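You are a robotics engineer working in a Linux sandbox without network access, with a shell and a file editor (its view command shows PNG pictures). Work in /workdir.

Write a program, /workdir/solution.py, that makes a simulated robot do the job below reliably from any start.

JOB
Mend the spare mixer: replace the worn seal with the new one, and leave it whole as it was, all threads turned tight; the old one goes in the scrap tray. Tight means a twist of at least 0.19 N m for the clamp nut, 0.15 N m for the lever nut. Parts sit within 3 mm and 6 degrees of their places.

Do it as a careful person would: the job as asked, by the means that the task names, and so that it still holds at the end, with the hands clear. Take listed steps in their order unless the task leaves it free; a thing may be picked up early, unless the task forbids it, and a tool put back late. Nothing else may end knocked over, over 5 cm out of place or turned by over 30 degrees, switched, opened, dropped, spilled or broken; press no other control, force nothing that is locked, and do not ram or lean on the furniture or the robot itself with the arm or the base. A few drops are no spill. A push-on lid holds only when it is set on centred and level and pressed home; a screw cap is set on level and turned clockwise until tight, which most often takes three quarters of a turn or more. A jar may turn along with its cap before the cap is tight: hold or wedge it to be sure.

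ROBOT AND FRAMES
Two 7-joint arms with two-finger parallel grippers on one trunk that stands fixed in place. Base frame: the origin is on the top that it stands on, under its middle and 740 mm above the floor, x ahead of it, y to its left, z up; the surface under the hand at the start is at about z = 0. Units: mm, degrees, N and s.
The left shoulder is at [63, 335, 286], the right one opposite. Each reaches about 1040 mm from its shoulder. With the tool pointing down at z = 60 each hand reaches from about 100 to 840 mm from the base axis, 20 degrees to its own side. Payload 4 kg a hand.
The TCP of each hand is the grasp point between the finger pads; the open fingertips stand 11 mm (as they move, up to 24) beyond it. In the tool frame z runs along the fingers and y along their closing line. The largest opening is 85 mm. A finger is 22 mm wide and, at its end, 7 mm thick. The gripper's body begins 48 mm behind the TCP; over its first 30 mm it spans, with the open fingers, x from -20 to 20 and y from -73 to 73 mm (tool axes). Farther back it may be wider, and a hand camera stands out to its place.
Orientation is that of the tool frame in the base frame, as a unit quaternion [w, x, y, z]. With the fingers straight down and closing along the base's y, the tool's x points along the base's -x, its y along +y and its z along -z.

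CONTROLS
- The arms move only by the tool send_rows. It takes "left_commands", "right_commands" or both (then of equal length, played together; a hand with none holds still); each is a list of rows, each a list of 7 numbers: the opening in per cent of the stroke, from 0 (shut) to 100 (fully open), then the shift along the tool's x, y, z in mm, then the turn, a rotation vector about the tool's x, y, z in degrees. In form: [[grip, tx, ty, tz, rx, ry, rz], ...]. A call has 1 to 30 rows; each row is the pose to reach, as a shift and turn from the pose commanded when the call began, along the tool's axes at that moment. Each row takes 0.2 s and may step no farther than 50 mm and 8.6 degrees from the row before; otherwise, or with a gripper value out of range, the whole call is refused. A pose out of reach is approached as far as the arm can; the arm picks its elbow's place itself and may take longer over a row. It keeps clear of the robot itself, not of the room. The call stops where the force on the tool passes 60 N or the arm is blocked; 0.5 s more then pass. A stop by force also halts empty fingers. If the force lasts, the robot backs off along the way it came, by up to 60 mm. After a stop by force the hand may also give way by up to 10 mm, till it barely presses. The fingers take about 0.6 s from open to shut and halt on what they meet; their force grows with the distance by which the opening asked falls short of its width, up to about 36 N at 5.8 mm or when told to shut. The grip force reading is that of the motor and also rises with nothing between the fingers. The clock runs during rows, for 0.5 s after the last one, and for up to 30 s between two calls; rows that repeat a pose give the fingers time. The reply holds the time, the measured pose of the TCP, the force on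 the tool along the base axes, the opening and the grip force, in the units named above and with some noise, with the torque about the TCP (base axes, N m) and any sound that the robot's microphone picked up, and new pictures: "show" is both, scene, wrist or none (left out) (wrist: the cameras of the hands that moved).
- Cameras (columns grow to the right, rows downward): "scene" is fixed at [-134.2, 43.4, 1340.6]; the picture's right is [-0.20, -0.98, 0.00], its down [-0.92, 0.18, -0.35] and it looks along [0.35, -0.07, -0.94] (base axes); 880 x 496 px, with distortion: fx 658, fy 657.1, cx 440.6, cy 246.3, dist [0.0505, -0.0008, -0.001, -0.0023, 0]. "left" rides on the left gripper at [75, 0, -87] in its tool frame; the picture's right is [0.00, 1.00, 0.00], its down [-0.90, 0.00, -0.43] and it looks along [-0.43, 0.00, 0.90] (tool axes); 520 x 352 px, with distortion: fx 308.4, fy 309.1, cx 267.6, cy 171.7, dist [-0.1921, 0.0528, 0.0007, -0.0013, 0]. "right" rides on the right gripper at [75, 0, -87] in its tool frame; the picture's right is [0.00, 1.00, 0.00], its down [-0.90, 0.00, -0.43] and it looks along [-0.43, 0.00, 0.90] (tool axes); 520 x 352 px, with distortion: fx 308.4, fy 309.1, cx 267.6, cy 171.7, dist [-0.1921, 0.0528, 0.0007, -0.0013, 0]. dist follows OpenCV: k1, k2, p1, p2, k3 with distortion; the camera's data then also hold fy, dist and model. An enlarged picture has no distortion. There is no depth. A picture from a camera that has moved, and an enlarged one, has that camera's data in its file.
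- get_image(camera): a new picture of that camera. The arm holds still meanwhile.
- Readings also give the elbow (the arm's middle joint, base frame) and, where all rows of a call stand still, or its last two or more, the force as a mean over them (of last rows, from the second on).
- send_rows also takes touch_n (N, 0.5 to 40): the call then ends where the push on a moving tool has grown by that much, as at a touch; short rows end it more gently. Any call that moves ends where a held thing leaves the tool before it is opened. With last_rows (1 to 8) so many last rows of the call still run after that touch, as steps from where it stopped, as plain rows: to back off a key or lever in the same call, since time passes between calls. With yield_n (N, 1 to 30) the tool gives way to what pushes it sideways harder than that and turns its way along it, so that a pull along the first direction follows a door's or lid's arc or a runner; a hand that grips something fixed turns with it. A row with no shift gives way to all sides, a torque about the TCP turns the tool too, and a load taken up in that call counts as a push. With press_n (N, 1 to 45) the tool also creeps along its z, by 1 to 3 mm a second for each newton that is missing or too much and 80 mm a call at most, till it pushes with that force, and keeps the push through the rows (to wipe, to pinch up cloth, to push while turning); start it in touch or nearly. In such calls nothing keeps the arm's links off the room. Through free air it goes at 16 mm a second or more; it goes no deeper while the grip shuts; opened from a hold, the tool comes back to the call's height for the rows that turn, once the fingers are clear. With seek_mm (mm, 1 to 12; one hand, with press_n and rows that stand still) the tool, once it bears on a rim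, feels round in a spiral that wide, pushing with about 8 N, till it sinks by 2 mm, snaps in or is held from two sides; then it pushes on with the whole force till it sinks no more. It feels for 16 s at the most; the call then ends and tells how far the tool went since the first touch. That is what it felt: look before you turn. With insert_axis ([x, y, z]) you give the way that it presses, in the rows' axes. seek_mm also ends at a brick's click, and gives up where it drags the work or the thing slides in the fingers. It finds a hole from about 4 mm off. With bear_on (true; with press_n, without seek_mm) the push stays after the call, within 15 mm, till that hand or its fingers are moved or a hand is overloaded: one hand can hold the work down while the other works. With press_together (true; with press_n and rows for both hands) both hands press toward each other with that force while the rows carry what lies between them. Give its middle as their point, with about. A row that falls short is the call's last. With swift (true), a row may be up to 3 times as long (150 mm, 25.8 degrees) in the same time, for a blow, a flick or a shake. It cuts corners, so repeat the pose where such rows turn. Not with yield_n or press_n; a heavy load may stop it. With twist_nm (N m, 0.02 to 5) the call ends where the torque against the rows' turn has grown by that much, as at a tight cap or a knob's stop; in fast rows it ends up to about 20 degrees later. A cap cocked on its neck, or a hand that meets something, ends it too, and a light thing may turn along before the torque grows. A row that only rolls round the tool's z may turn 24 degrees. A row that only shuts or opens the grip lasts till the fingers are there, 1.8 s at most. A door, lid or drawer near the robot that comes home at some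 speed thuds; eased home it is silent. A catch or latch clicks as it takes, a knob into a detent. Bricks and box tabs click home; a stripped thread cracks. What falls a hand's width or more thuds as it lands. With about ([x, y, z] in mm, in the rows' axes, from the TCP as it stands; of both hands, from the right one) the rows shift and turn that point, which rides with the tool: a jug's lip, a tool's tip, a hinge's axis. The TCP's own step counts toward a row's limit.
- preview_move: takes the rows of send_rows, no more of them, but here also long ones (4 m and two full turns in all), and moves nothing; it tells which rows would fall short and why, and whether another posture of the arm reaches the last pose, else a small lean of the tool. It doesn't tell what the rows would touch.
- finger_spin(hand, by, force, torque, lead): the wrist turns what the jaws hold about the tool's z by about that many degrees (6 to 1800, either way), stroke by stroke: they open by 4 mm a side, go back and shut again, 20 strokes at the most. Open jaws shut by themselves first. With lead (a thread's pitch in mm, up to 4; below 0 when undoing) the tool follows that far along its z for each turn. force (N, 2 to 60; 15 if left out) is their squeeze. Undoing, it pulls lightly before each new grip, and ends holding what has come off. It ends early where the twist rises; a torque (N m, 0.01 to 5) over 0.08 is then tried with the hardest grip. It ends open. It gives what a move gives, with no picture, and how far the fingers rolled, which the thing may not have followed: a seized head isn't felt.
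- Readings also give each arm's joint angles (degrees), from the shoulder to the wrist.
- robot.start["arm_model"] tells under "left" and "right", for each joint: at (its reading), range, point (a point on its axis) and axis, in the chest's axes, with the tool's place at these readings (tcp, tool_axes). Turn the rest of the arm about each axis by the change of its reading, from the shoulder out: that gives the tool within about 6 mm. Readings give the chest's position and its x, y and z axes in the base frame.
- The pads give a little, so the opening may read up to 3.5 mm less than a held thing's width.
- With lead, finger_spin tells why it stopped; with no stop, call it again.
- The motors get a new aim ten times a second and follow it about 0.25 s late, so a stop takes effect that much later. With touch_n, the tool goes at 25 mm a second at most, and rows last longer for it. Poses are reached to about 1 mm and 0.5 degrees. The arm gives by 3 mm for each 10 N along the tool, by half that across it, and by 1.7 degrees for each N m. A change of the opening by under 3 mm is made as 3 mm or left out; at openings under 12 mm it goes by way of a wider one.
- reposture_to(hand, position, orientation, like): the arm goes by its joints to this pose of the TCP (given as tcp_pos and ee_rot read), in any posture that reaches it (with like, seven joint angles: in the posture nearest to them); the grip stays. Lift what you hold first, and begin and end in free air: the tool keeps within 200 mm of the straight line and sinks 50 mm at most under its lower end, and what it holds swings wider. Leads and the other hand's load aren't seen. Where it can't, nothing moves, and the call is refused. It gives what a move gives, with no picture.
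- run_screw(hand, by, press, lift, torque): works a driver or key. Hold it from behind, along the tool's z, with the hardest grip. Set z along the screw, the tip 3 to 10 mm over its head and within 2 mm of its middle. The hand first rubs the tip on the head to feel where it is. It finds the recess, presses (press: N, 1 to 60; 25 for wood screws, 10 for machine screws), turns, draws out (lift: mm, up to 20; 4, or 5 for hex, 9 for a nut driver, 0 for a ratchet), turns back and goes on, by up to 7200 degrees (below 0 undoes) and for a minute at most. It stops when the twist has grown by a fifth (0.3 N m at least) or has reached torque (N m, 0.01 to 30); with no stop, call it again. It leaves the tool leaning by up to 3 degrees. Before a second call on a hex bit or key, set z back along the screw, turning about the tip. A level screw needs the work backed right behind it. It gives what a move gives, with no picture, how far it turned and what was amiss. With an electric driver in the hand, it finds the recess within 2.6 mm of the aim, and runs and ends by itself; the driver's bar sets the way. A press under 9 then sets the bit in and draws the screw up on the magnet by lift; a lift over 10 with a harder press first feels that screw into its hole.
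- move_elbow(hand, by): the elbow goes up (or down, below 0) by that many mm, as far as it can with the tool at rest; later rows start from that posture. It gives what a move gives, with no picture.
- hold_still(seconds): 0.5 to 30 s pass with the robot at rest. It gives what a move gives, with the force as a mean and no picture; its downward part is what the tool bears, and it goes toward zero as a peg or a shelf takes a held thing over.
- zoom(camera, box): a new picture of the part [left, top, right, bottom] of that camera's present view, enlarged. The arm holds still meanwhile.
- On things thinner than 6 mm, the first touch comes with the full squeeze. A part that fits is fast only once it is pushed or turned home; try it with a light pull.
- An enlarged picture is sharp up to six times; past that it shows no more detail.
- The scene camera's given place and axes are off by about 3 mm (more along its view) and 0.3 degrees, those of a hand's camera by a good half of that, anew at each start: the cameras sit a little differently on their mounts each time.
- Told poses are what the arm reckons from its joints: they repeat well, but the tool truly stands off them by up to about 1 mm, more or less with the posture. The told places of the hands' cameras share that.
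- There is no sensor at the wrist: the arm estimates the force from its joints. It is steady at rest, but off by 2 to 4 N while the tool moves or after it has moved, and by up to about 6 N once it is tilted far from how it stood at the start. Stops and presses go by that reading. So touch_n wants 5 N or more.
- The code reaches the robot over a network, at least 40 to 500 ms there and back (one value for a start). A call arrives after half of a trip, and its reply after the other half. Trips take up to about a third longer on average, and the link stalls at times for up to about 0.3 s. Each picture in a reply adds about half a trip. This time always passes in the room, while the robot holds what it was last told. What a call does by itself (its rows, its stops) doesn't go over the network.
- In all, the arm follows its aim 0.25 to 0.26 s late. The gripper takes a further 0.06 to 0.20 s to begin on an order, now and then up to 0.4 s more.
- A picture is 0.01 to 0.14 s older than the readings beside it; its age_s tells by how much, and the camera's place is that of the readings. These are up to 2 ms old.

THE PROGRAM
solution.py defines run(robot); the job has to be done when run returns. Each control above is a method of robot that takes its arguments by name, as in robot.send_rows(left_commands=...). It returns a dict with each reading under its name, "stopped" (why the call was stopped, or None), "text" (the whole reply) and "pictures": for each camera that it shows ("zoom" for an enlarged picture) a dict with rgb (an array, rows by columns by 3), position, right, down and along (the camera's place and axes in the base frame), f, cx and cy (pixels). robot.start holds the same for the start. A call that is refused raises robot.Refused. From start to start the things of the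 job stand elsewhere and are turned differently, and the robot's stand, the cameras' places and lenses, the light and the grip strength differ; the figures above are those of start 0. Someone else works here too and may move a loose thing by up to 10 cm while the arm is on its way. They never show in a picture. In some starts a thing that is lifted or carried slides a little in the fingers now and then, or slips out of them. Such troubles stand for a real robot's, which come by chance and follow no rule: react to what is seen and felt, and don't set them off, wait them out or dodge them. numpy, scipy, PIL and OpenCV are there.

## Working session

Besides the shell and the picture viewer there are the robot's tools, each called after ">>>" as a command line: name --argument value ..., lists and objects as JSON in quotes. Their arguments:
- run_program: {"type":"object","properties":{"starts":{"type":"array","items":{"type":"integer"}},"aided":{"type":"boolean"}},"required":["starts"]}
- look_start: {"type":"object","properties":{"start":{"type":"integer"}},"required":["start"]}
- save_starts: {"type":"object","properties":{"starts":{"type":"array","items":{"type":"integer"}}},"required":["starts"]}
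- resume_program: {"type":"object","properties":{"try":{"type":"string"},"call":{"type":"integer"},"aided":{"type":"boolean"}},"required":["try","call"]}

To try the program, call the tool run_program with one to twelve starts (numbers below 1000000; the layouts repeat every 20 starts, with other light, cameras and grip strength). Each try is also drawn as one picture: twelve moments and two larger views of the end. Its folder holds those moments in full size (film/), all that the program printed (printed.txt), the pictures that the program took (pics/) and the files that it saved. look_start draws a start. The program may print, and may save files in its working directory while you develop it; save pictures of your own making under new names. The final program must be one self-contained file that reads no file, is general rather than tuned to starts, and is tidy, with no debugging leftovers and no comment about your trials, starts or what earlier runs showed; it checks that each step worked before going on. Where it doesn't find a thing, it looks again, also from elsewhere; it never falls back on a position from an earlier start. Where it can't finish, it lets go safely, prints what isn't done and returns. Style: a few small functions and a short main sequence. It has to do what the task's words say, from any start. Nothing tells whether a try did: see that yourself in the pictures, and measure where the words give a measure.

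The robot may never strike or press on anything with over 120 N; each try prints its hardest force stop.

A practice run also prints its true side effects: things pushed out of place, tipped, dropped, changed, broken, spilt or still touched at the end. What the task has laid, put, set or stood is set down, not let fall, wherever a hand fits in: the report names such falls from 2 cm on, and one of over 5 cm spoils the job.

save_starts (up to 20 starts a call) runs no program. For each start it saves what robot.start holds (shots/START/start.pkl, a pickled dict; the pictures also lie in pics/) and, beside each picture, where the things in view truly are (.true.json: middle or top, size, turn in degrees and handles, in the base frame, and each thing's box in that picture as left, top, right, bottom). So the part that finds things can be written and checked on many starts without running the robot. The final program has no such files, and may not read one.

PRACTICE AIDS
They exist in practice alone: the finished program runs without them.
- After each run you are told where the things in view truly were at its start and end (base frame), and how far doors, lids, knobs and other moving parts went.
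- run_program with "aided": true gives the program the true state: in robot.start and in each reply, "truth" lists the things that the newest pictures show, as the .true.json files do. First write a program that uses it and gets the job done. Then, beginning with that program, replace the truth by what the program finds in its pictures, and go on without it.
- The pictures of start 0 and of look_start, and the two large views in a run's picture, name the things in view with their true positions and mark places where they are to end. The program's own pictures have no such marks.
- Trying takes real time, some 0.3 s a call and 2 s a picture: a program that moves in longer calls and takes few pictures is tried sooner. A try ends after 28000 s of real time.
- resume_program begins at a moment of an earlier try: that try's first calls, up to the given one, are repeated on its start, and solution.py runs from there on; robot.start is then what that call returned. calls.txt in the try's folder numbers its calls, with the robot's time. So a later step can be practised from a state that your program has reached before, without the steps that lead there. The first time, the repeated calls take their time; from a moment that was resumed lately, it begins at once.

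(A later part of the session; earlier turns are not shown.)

>>> run_program --starts '[340,341,342,343,345,347,348,349,350,352,355,359]' --aided true

```text
start 340: the program ran to its end; ended at 1503 s after 659 calls; force stops 0; side effects: none; picture: runs/040_start340/film.png
truly, at the start (base frame, mm): new seal middle [215.0, 46.0, 22.0], turned -119.0 degrees; mixer lever middle [246.0, -120.0, 162.0], turned -90.0 degrees; chrome cover middle [279.0, -120.0, 111.0], turned -90.0 degrees; lever nut middle [279.0, -120.0, 174.0], turned -90.0 degrees; scrap tray top [349.0, 111.0, 4.0], turned -105.0 degrees; spare mixer leaflet middle [538.0, -109.0, 133.0], turned -91.0 degrees; glass lid middle [309.0, -290.0, 7.0], turned -90.0 degrees; yellow plum jar middle [289.0, -380.0, 35.0], turned -90.0 degrees; glass lid middle [379.0, -380.0, 7.0], turned -90.0 degrees; glass lid middle [219.0, -295.0, 7.0], turned -90.0 degrees; scrap tray middle [349.0, 111.0, 13.0], turned -105.0 degrees; cherry jar middle [199.0, -385.0, 35.0], turned -90.0 degrees; yellow plum jar middle [284.0, -470.0, 35.0], turned -90.0 degrees; glass lid middle [374.0, -475.0, 7.0], turned -90.0 degrees; seal stand middle [215.0, 46.0, 9.0], turned 61.0 degrees
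truly, at the end (base frame, mm): new seal middle [215.0, 46.0, 22.0], turned -119.0 degrees; mixer cartridge middle [492.0, 230.0, 42.0], turned -86.0 degrees; thrust ring middle [431.0, 351.0, 4.0], turned -152.0 degrees; mixer lever middle [414.0, 139.0, 25.0], turned -87.0 degrees; clamp nut middle [222.0, -31.0, 32.0], turned -150.0 degrees; chrome cover middle [412.0, 230.0, 35.0], turned -73.0 degrees; lever nut middle [360.0, 1.0, 8.0], turned -8.0 degrees; worn seal middle [349.0, 115.0, 8.0], turned 90.0 degrees; scrap tray top [350.0, 114.0, 4.0], turned -105.0 degrees; spare mixer leaflet middle [549.0, -112.0, 133.0], turned -91.0 degrees; glass lid middle [309.0, -290.0, 7.0], turned -90.0 degrees; glass lid middle [219.0, -295.0, 7.0], turned -90.0 degrees; seal stand middle [215.0, 46.0, 9.0], turned 61.0 degrees; preserving rack middle [289.0, -640.0, 15.0], turned -90.0 degrees; yellow plum jar middle [284.0, -470.0, 35.0], turned -90.0 degrees; preserving leaflet middle [546.0, -640.0, 133.0], turned -90.0 degrees
Given up: the lever is not seen on the mixer.

start 341: the program ran to its end; ended at 2102 s after 737 calls; force stops 0; side effects: mixer seal worn is still touched; picture: runs/040_start341/film.png
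truly, at the start (base frame, mm): new seal middle [146.0, 138.0, 22.0], turned -58.0 degrees; mixer lever middle [246.0, -20.0, 162.0], turned -90.0 degrees; chrome cover middle [279.0, -20.0, 111.0], turned -90.0 degrees; lever nut middle [279.0, -20.0, 174.0], turned -90.0 degrees; scrap tray top [363.0, 148.0, 4.0], turned -79.0 degrees; scrap tray middle [363.0, 148.0, 13.0], turned -79.0 degrees; spare mixer leaflet middle [550.0, -24.0, 133.0], turned -90.0 degrees; glass lid middle [309.0, -190.0, 7.0], turned -90.0 degrees; yellow plum jar middle [289.0, -280.0, 35.0], turned -90.0 degrees
truly, at the end (base frame, mm): new seal middle [146.0, 138.0, 22.0], turned -58.0 degrees; thrust ring middle [382.0, 499.0, 4.0], turned -69.0 degrees; mixer lever middle [438.0, 340.0, 15.0], turned -91.0 degrees; chrome cover middle [422.0, 410.0, 35.0], turned -2.0 degrees; lever nut middle [421.0, 290.0, 8.0], turned 79.0 degrees; worn seal middle [363.0, 148.0, 121.0], turned -19.0 degrees; scrap tray top [363.0, 148.0, 4.0], turned -79.0 degrees; scrap tray middle [363.0, 148.0, 13.0], turned -79.0 degrees; seal stand middle [146.0, 138.0, 9.0], turned 122.0 degrees; spare mixer leaflet middle [551.0, -24.0, 133.0], turned -90.0 degrees; glass lid middle [309.0, -190.0, 7.0], turned -90.0 degrees; preserving rack middle [289.0, -540.0, 15.0], turned -90.0 degrees; preserving leaflet middle [546.0, -540.0, 133.0], turned -90.0 degrees; glass lid middle [219.0, -195.0, 7.0], turned -90.0 degrees; yellow plum jar middle [284.0, -370.0, 35.0], turned -90.0 degrees; cherry jar middle [194.0, -375.0, 35.0], turned -90.0 degrees
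FAILED TimeoutError: over the dev time limit

start 342: the program ran to its end; ended at 1562 s after 629 calls; force stops 0; side effects: mixer lever was dropped, not set down; mixer cover was dropped, not set down; mixer nut was dropped, not set down; picture: runs/040_start342/film.png
truly, at the start (base frame, mm): new seal middle [217.0, 153.0, 22.0], turned -83.0 degrees; mixer lever middle [296.0, -20.0, 162.0], turned -90.0 degrees; chrome cover middle [329.0, -20.0, 111.0], turned -90.0 degrees; lever nut middle [329.0, -20.0, 174.0], turned -90.0 degrees; scrap tray top [393.0, 211.0, 4.0], turned -68.0 degrees; spare mixer leaflet middle [585.0, 7.0, 133.0], turned -89.0 degrees; glass lid middle [359.0, -190.0, 7.0], turned -90.0 degrees; scrap tray middle [393.0, 211.0, 13.0], turned -68.0 degrees; yellow plum jar middle [339.0, -280.0, 35.0], turned -90.0 degrees; glass lid middle [269.0, -195.0, 7.0], turned -90.0 degrees; seal stand middle [217.0, 153.0, 9.0], turned 97.0 degrees; cherry jar middle [249.0, -285.0, 35.0], turned -90.0 degrees
truly, at the end (base frame, mm): new seal middle [217.0, 153.0, 22.0], turned -83.0 degrees; mixer cartridge middle [474.0, 421.0, 42.0], turned -18.0 degrees; thrust ring middle [541.0, 372.0, 4.0], turned 124.0 degrees; mixer lever middle [360.0, 480.0, 15.0], turned -70.0 degrees; clamp nut middle [397.0, 192.0, 36.0], turned 37.0 degrees; chrome cover middle [322.0, 110.0, 35.0], turned -76.0 degrees; lever nut middle [462.0, 301.0, 8.0], turned 177.0 degrees; worn seal middle [398.0, 206.0, 71.0], turned 25.0 degrees; scrap tray top [394.0, 207.0, 4.0], turned -69.0 degrees; spare mixer leaflet middle [592.0, 6.0, 133.0], turned -90.0 degrees; glass lid middle [359.0, -190.0, 7.0], turned -90.0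 degrees; glass lid middle [269.0, -195.0, 7.0], turned -90.0 degrees; seal stand middle [217.0, 153.0, 9.0], turned 97.0 degrees; preserving rack middle [339.0, -540.0, 15.0], turned -90.0 degrees; yellow plum jar middle [339.0, -280.0, 35.0], turned -90.0 degrees; scrap tray middle [394.0, 207.0, 13.0], turned -69.0 degrees
Given up: the lever is not seen on the mixer.

start 343: the program ran to its end; ended at 1132 s after 507 calls; force stops 0; side effects: none; picture: runs/040_start343/film.png
truly, at the start (base frame, mm): new seal middle [156.0, 6.0, 22.0], turned -71.0 degrees; mixer lever middle [246.0, -120.0, 162.0], turned -90.0 degrees; chrome cover middle [279.0, -120.0, 111.0], turned -90.0 degrees; lever nut middle [279.0, -120.0, 174.0], turned -90.0 degrees; scrap tray top [345.0, 117.0, 4.0], turned -87.0 degrees; spare mixer leaflet middle [540.0, -127.0, 133.0], turned -88.0 degrees; glass lid middle [309.0, -290.0, 7.0], turned -90.0 degrees; yellow plum jar middle [289.0, -380.0, 35.0], turned -90.0 degrees
truly, at the end (base frame, mm): new seal middle [156.0, 6.0, 22.0], turned -71.0 degrees; mixer lever middle [321.0, 16.0, 15.0], turned -91.0 degrees; clamp nut middle [432.0, 305.0, 32.0], turned 90.0 degrees; chrome cover middle [451.0, 188.0, 35.0], turned 10.0 degrees; lever nut middle [421.0, 408.0, 8.0], turned 113.0 degrees; worn seal middle [349.0, 118.0, 8.0], turned -58.0 degrees; scrap tray top [346.0, 118.0, 4.0], turned -87.0 degrees; spare mixer leaflet middle [540.0, -127.0, 133.0], turned -88.0 degrees; glass lid middle [309.0, -290.0, 7.0], turned -90.0 degrees; seal stand middle [156.0, 6.0, 9.0], turned 109.0 degrees; glass lid middle [219.0, -295.0, 7.0], turned -90.0 degrees; preserving rack middle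 [289.0, -640.0, 15.0], turned -90.0 degrees; yellow plum jar middle [284.0, -470.0, 35.0], turned -90.0 degrees; preserving leaflet middle [546.0, -640.0, 133.0], turned -90.0 degrees; yellow plum jar middle [289.0, -380.0, 35.0], turned -90.0 degrees; cherry jar middle [194.0, -475.0, 35.0], turned -90.0 degrees
Given up: the lever is not seen on the mixer.

start 345: the program ran to its end; ended at 1602 s after 624 calls; force stops 0; side effects: mixer seal worn was dropped, not set down; picture: runs/040_start345/film.png
truly, at the start (base frame, mm): new seal middle [329.0, 37.0, 22.0], turned -53.0 degrees; mixer lever middle [346.0, -120.0, 162.0], turned -90.0 degrees; chrome cover middle [379.0, -120.0, 111.0], turned -90.0 degrees; lever nut middle [379.0, -120.0, 174.0], turned -90.0 degrees; scrap tray top [466.0, 68.0, 4.0], turned -120.0 degrees; seal stand middle [329.0, 37.0, 9.0], turned 127.0 degrees; scrap tray middle [466.0, 68.0, 13.0], turned -120.0 degrees; glass lid middle [319.0, -295.0, 7.0], turned -90.0 degrees; glass lid middle [409.0, -290.0, 7.0], turned -90.0 degrees; cherry jar middle [299.0, -385.0, 35.0], turned -90.0 degrees; yellow plum jar middle [389.0, -380.0, 35.0], turned -90.0 degrees
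truly, at the end (base frame, mm): mixer lever middle [345.0, -121.0, 162.0], turned -90.0 degrees; chrome cover middle [379.0, -120.0, 111.0], turned 35.0 degrees; lever nut middle [378.0, -121.0, 174.0], turned 92.0 degrees; worn seal middle [469.0, 70.0, 8.0], turned -44.0 degrees; scrap tray top [467.0, 68.0, 4.0], turned -120.0 degrees; seal stand middle [328.0, 36.0, 9.0], turned 127.0 degrees; glass lid middle [409.0, -290.0, 7.0], turned -90.0 degrees; spare mixer leaflet middle [653.0, -137.0, 133.0], turned -90.0 degrees; glass lid middle [319.0, -295.0, 7.0], turned -90.0 degrees; cherry jar middle [294.0, -475.0, 35.0], turned -90.0 degrees; scrap tray middle [467.0, 68.0, 13.0], turned -120.0 degrees; preserving rack middle [389.0, -640.0, 15.0], turned -90.0 degrees; yellow plum jar middle [389.0, -380.0, 35.0], turned -90.0 degrees; yellow plum jar middle [384.0, -470.0, 35.0], turned -90.0 degrees; cherry jar middle [299.0, -385.0, 35.0], turned -90.0 degrees; glass lid middle [479.0, -380.0, 7.0], turned -90.0 degrees

start 347: the program ran to its end; ended at 2107 s after 506 calls; force stops 0; side effects: none; picture: runs/040_start347/film.png
truly, at the start (base frame, mm): new seal middle [228.0, -45.0, 22.0], turned -91.0 degrees; mixer lever middle [346.0, -120.0, 162.0], turned -90.0 degrees; chrome cover middle [379.0, -120.0, 111.0], turned -90.0 degrees; lever nut middle [379.0, -120.0, 174.0], turned -90.0 degrees; scrap tray top [440.0, 127.0, 4.0], turned -95.0 degrees; cherry jar middle [299.0, -385.0, 35.0], turned -90.0 degrees; glass lid middle [319.0, -295.0, 7.0], turned -90.0 degrees; yellow plum jar middle [389.0, -380.0, 35.0], turned -90.0 degrees; glass lid middle [409.0, -290.0, 7.0], turned -90.0 degrees; scrap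 tray middle [440.0, 127.0, 13.0], turned -95.0 degrees
truly, at the end (base frame, mm): new seal middle [379.0, -120.0, 90.0], turned -91.0 degrees; mixer cartridge middle [367.0, -129.0, 135.0], turned 173.0 degrees; thrust ring middle [522.0, 231.0, 4.0], turned -48.0 degrees; mixer lever middle [264.0, 71.0, 15.0], turned -151.0 degrees; clamp nut middle [332.0, 90.0, 32.0], turned -11.0 degrees; chrome cover middle [471.0, -35.0, 35.0], turned -103.0 degrees; lever nut middle [341.0, 21.0, 8.0], turned 38.0 degrees; seal stand middle [227.0, -46.0, 9.0], turned 89.0 degrees; scrap tray middle [440.0, 127.0, 13.0], turned -95.0 degrees; cherry jar middle [294.0, -475.0, 35.0], turned -90.0 degrees; preserving rack middle [389.0, -640.0, 15.0], turned -90.0 degrees; yellow plum jar middle [384.0, -470.0, 35.0], turned -90.0 degrees; glass lid middle [319.0, -295.0, 7.0], turned -90.0 degrees; cherry jar middle [299.0, -385.0, 35.0], turned -90.0 degrees; yellow plum jar middle [389.0, -380.0, 35.0], turned -90.0 degrees; glass lid middle [474.0, -475.0, 7.0], turned -90.0 degrees
FAILED TimeoutError: over the dev time limit

start 348: the program ran to its end; ended at 2103 s after 600 calls; force stops 0; side effects: none; picture: runs/040_start348/film.png
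truly, at the start (base frame, mm): new seal middle [166.0, 47.0, 22.0], turned -108.0 degrees; mixer lever middle [196.0, -120.0, 162.0], turned -90.0 degrees; chrome cover middle [229.0, -120.0, 111.0], turned -90.0 degrees; lever nut middle [229.0, -120.0, 174.0], turned -90.0 degrees; scrap tray top [297.0, 126.0, 4.0], turned -97.0 degrees; spare mixer leaflet middle [493.0, -100.0, 133.0], turned -88.0 degrees; glass lid middle [259.0, -290.0, 7.0], turned -90.0 degrees; yellow plum jar middle [239.0, -380.0, 35.0], turned -90.0 degrees; glass lid middle [169.0, -295.0, 7.0], turned -90.0 degrees; glass lid middle [329.0, -380.0, 7.0], turned -90.0 degrees; cherry jar middle [149.0, -385.0, 35.0], turned -90.0 degrees; scrap tray middle [297.0, 126.0, 13.0], turned -97.0 degrees
truly, at the end (base frame, mm): new seal middle [166.0, 47.0, 22.0], turned -108.0 degrees; mixer cartridge middle [399.0, 282.0, 18.0], turned 58.0 degrees; thrust ring middle [220.0, 7.0, 4.0], turned -80.0 degrees; mixer lever middle [382.0, 242.0, 15.0], turned -130.0 degrees; clamp nut middle [173.0, 354.0, 22.0], turned -118.0 degrees; lever nut middle [269.0, 8.0, 8.0], turned 89.0 degrees; worn seal middle [280.0, 125.0, 8.0], turned -22.0 degrees; scrap tray top [274.0, 124.0, 4.0], turned -91.0 degrees; scrap tray middle [274.0, 124.0, 13.0], turned -91.0 degrees; seal stand middle [166.0, 47.0, 9.0], turned 72.0 degrees; preserving leaflet middle [496.0, -640.0, 133.0], turned -90.0 degrees; spare mixer leaflet middle [502.0, -96.0, 133.0], turned -90.0 degrees; preserving rack middle [239.0, -640.0, 15.0], turned -90.0 degrees; yellow plum jar middle [234.0, -470.0, 35.0], turned -90.0 degrees; glass lid middle [324.0, -475.0, 7.0], turned -90.0 degrees; cherry jar middle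 [144.0, -475.0, 35.0], turned -90.0 degrees
FAILED TimeoutError: over the dev time limit

start 349: the program ran to its end; ended at 1526 s after 711 calls; force stops 0; side effects: none; picture: runs/040_start349/film.png
truly, at the start (base frame, mm): new seal middle [306.0, 39.0, 22.0], turned -108.0 degrees; mixer lever middle [346.0, -120.0, 162.0], turned -90.0 degrees; chrome cover middle [379.0, -120.0, 111.0], turned -90.0 degrees; lever nut middle [379.0, -120.0, 174.0], turned -90.0 degrees; scrap tray top [448.0, 126.0, 4.0], turned -105.0 degrees; seal stand middle [306.0, 39.0, 9.0], turned 72.0 degrees; scrap tray middle [448.0, 126.0, 13.0], turned -105.0 degrees; yellow plum jar middle [389.0, -380.0, 35.0], turned -90.0 degrees; cherry jar middle [299.0, -385.0, 35.0], turned -90.0 degrees; glass lid middle [409.0, -290.0, 7.0], turned -90.0 degrees; glass lid middle [319.0, -295.0, 7.0], turned -90.0 degrees; yellow plum jar middle [384.0, -470.0, 35.0], turned -90.0 degrees; glass lid middle [479.0, -380.0, 7.0], turned -90.0 degrees; cherry jar middle [294.0, -475.0, 35.0], turned -90.0 degrees; spare mixer leaflet middle [636.0, -147.0, 133.0], turned -88.0 degrees; glass lid middle [474.0, -475.0, 7.0], turned -90.0 degrees
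truly, at the end (base frame, mm): mixer lever middle [346.0, -119.0, 162.0], turned -90.0 degrees; chrome cover middle [379.0, -120.0, 111.0], turned -90.0 degrees; lever nut middle [379.0, -119.0, 174.0], turned -14.0 degrees; worn seal middle [453.0, 124.0, 8.0], turned 179.0 degrees; scrap tray top [449.0, 125.0, 4.0], turned -105.0 degrees; spare mixer leaflet middle [636.0, -147.0, 133.0], turned -88.0 degrees; glass lid middle [409.0, -290.0, 7.0], turned -90.0 degrees; seal stand middle [307.0, 39.0, 9.0], turned 72.0 degrees; glass lid middle [319.0, -295.0, 7.0], turned -90.0 degrees; cherry jar middle [294.0, -475.0, 35.0], turned -90.0 degrees; preserving rack middle [389.0, -640.0, 15.0], turned -90.0 degrees; yellow plum jar middle [389.0, -380.0, 35.0], turned -90.0 degrees; yellow plum jar middle [384.0, -470.0, 35.0], turned -90.0 degrees; cherry jar middle [299.0, -385.0, 35.0], turned -90.0 degrees; scrap tray middle [449.0, 125.0, 13.0], turned -105.0 degrees; glass lid middle [479.0, -380.0, 7.0], turned -90.0 degrees

start 350: the program ran to its end; ended at 1646 s after 688 calls; force stops 0; side effects: none; picture: runs/040_start350/film.png
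truly, at the start (base frame, mm): new seal middle [253.0, -171.0, 22.0], turned -67.0 degrees; mixer lever middle [346.0, -220.0, 162.0], turned -90.0 degrees; chrome cover middle [379.0, -220.0, 111.0], turned -90.0 degrees; lever nut middle [379.0, -220.0, 174.0], turned -90.0 degrees; scrap tray top [449.0, -43.0, 4.0], turned -102.0 degrees; yellow plum jar middle [389.0, -480.0, 35.0], turned -90.0 degrees; cherry jar middle [299.0, -485.0, 35.0], turned -90.0 degrees; glass lid middle [319.0, -395.0, 7.0], turned -90.0 degrees; glass lid middle [409.0, -390.0, 7.0], turned -90.0 degrees; yellow plum jar middle [384.0, -570.0, 35.0], turned -90.0 degrees; cherry jar middle [294.0, -575.0, 35.0], turned -90.0 degrees; glass lid middle [479.0, -480.0, 7.0], turned -90.0 degrees
truly, at the end (base frame, mm): mixer lever middle [347.0, -219.0, 162.0], turned -91.0 degrees; chrome cover middle [379.0, -220.0, 111.0], turned -90.0 degrees; lever nut middle [379.0, -219.0, 174.0], turned 120.0 degrees; worn seal middle [452.0, -43.0, 8.0], turned 123.0 degrees; scrap tray top [449.0, -42.0, 4.0], turned -102.0 degrees; seal stand middle [253.0, -171.0, 9.0], turned 113.0 degrees; spare mixer leaflet middle [641.0, -236.0, 133.0], turned -93.0 degrees; cherry jar middle [294.0, -575.0, 35.0], turned -90.0 degrees; glass lid middle [409.0, -390.0, 7.0], turned -90.0 degrees; yellow plum jar middle [384.0, -570.0, 35.0], turned -90.0 degrees; glass lid middle [319.0, -395.0, 7.0], turned -90.0 degrees; scrap tray middle [449.0, -42.0, 13.0], turned -102.0 degrees; cherry jar middle [299.0, -485.0, 35.0], turned -90.0 degrees; yellow plum jar middle [389.0, -480.0, 35.0], turned -90.0 degrees; preserving rack middle [389.0, -740.0, 15.0], turned -90.0 degrees; glass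 lid middle [474.0, -575.0, 7.0], turned -90.0 degrees

start 352: the program ran to its end; ended at 1489 s after 641 calls; force stops 0; side effects: mixer cartridge was dropped, not set down; mixer lever was dropped, not set down; mixer cover was dropped, not set down; picture: runs/040_start352/film.png
truly, at the start (base frame, mm): new seal middle [217.0, -35.0, 22.0], turned -81.0 degrees; mixer lever middle [346.0, -120.0, 162.0], turned -90.0 degrees; chrome cover middle [379.0, -120.0, 111.0], turned -90.0 degrees; lever nut middle [379.0, -120.0, 174.0], turned -90.0 degrees; scrap tray top [448.0, 119.0, 4.0], turned -68.0 degrees; glass lid middle [319.0, -295.0, 7.0], turned -90.0 degrees; glass lid middle [409.0, -290.0, 7.0], turned -90.0 degrees; cherry jar middle [299.0, -385.0, 35.0], turned -90.0 degrees; scrap tray middle [448.0, 119.0, 13.0], turned -68.0 degrees; yellow plum jar middle [389.0, -380.0, 35.0], turned -90.0 degrees
truly, at the end (base frame, mm): mixer lever middle [346.0, -120.0, 162.0], turned -90.0 degrees; chrome cover middle [379.0, -120.0, 111.0], turned -96.0 degrees; lever nut middle [379.0, -120.0, 174.0], turned 17.0 degrees; worn seal middle [450.0, 118.0, 8.0], turned -11.0 degrees; scrap tray top [449.0, 118.0, 4.0], turned -68.0 degrees; spare mixer leaflet middle [641.0, -81.0, 133.0], turned -93.0 degrees; glass lid middle [409.0, -290.0, 7.0], turned -90.0 degrees; glass lid middle [319.0, -295.0, 7.0], turned -90.0 degrees; seal stand middle [213.0, -36.0, 9.0], turned 103.0 degrees; cherry jar middle [294.0, -475.0, 35.0], turned -90.0 degrees; preserving rack middle [389.0, -640.0, 15.0], turned -90.0 degrees; yellow plum jar middle [389.0, -380.0, 35.0], turned -90.0 degrees; yellow plum jar middle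 [384.0, -470.0, 35.0], turned -90.0 degrees; cherry jar middle [299.0, -385.0, 35.0], turned -90.0 degrees; scrap tray middle [449.0, 118.0, 13.0], turned -68.0 degrees; glass lid middle [479.0, -380.0, 7.0], turned -90.0 degrees

start 355: the program ran to its end; ended at 2105 s after 786 calls; force stops 0; side effects: mixer lever is still touched; picture: runs/040_start355/film.png
truly, at the start (base frame, mm): new seal middle [280.0, 62.0, 22.0], turned -126.0 degrees; mixer lever middle [346.0, -120.0, 162.0], turned -90.0 degrees; chrome cover middle [379.0, -120.0, 111.0], turned -90.0 degrees; lever nut middle [379.0, -120.0, 174.0], turned -90.0 degrees; scrap tray top [441.0, 117.0, 4.0], turned -108.0 degrees; scrap tray middle [441.0, 117.0, 13.0], turned -108.0 degrees; seal stand middle [280.0, 62.0, 9.0], turned 54.0 degrees; glass lid middle [319.0, -295.0, 7.0], turned -90.0 degrees; cherry jar middle [299.0, -385.0, 35.0], turned -90.0 degrees; yellow plum jar middle [389.0, -380.0, 35.0], turned -90.0 degrees; glass lid middle [409.0, -290.0, 7.0], turned -90.0 degrees
truly, at the end (base frame, mm): new seal middle [379.0, -120.0, 90.0], turned -90.0 degrees; mixer cartridge middle [379.0, -120.0, 135.0], turned 90.0 degrees; thrust ring middle [442.0, 30.0, 4.0], turned -9.0 degrees; mixer lever middle [233.0, -13.0, 15.0], turned -149.0 degrees; clamp nut middle [350.0, 120.0, 32.0], turned -10.0 degrees; chrome cover middle [421.0, -1.0, 39.0], turned 17.0 degrees; lever nut middle [355.0, 71.0, 8.0], turned 38.0 degrees; worn seal middle [456.0, 111.0, 8.0], turned -44.0 degrees; scrap tray top [449.0, 114.0, 4.0], turned -105.0 degrees; seal stand middle [280.0, 62.0, 9.0], turned 54.0 degrees; scrap tray middle [449.0, 114.0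, 13.0], turned -105.0 degrees; glass lid middle [319.0, -295.0, 7.0], turned -90.0 degrees; glass lid middle [409.0, -290.0, 7.0], turned -90.0 degrees; cherry jar middle [299.0, -385.0, 35.0], turned -90.0 degrees; yellow plum jar middle [389.0, -380.0, 35.0], turned -90.0 degrees; cherry jar middle [294.0, -475.0, 35.0], turned -90.0 degrees
FAILED TimeoutError: over the dev time limit

start 359: the program ran to its end; ended at 1663 s after 703 calls; force stops 0; side effects: mixer nut was dropped, not set down; mixer lever was dropped, not set down; picture: runs/040_start359/film.png
truly, at the start (base frame, mm): new seal middle [195.0, -104.0, 22.0], turned -84.0 degrees; mixer lever middle [346.0, -220.0, 162.0], turned -90.0 degrees; chrome cover middle [379.0, -220.0, 111.0], turned -90.0 degrees; lever nut middle [379.0, -220.0, 174.0], turned -90.0 degrees; scrap tray top [473.0, -33.0, 4.0], turned -89.0 degrees; yellow plum jar middle [389.0, -480.0, 35.0], turned -90.0 degrees; cherry jar middle [299.0, -485.0, 35.0], turned -90.0 degrees; yellow plum jar middle [384.0, -570.0, 35.0], turned -90.0 degrees; glass lid middle [409.0, -390.0, 7.0], turned -90.0 degrees; glass lid middle [319.0, -395.0, 7.0], turned -90.0 degrees; glass lid middle [479.0, -480.0, 7.0], turned -90.0 degrees; cherry jar middle [294.0, -575.0, 35.0], turned -90.0 degrees; glass lid middle [474.0, -575.0, 7.0], turned -90.0 degrees
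truly, at the end (base frame, mm): mixer cartridge middle [379.0, -220.0, 135.0], turned -91.0 degrees; mixer lever middle [346.0, -219.0, 162.0], turned -91.0 degrees; chrome cover middle [379.0, -220.0, 111.0], turned -90.0 degrees; lever nut middle [379.0, -220.0, 174.0], turned -157.0 degrees; worn seal middle [439.0, -10.0, 8.0], turned -48.0 degrees; scrap tray top [439.0, -14.0, 4.0], turned -108.0 degrees; cherry jar middle [294.0, -575.0, 35.0], turned -90.0 degrees; spare mixer leaflet middle [643.0, -173.0, 133.0], turned -90.0 degrees; glass lid middle [409.0, -390.0, 7.0], turned -90.0 degrees; yellow plum jar middle [384.0, -570.0, 35.0], turned -90.0 degrees; glass lid middle [319.0, -395.0, 7.0], turned -90.0 degrees; cherry jar middle [299.0, -485.0, 35.0], turned -90.0 degrees; scrap tray middle [439.0, -14.0, 13.0], turned -108.0 degrees; seal stand middle [193.0, -105.0, 9.0], turned 96.0 degrees; yellow plum jar middle [389.0, -480.0, 35.0], turned -90.0 degrees; preserving rack middle [389.0, -740.0, 15.0], turned -90.0 degrees
```

```bash
cd /workdir; ls; cat mk.sh; ls runs 2>/dev/null | tail
```

```text
core.py
dev
mk.sh
mont.py
pics
runs
shots
solution.py
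start0
sum.sh
tab.py
#!/bin/sh
# mk.sh [final | RUNDIR "STEP" [extra.py]]
cd /workdir
if [ "$1" = final ]; then cp core.py solution.py; else cat core.py dev/hook.py > solution.py; fi
if [ -n "$2" ]; then f=$(ls runs/$1/state/*" $2.pkl" | head -1); echo "resume from: $f"; echo "_RESUME = '$(base64 -w0 "$f")'" >> solution.py; fi
if [ -n "$3" ]; then cat $3 >> solution.py; fi
python3 -c "import ast;ast.parse(open('solution.py').read())"
040_start342
040_start343
040_start345
040_start347
040_start348
040_start349
040_start350
040_start352
040_start355
040_start359
```

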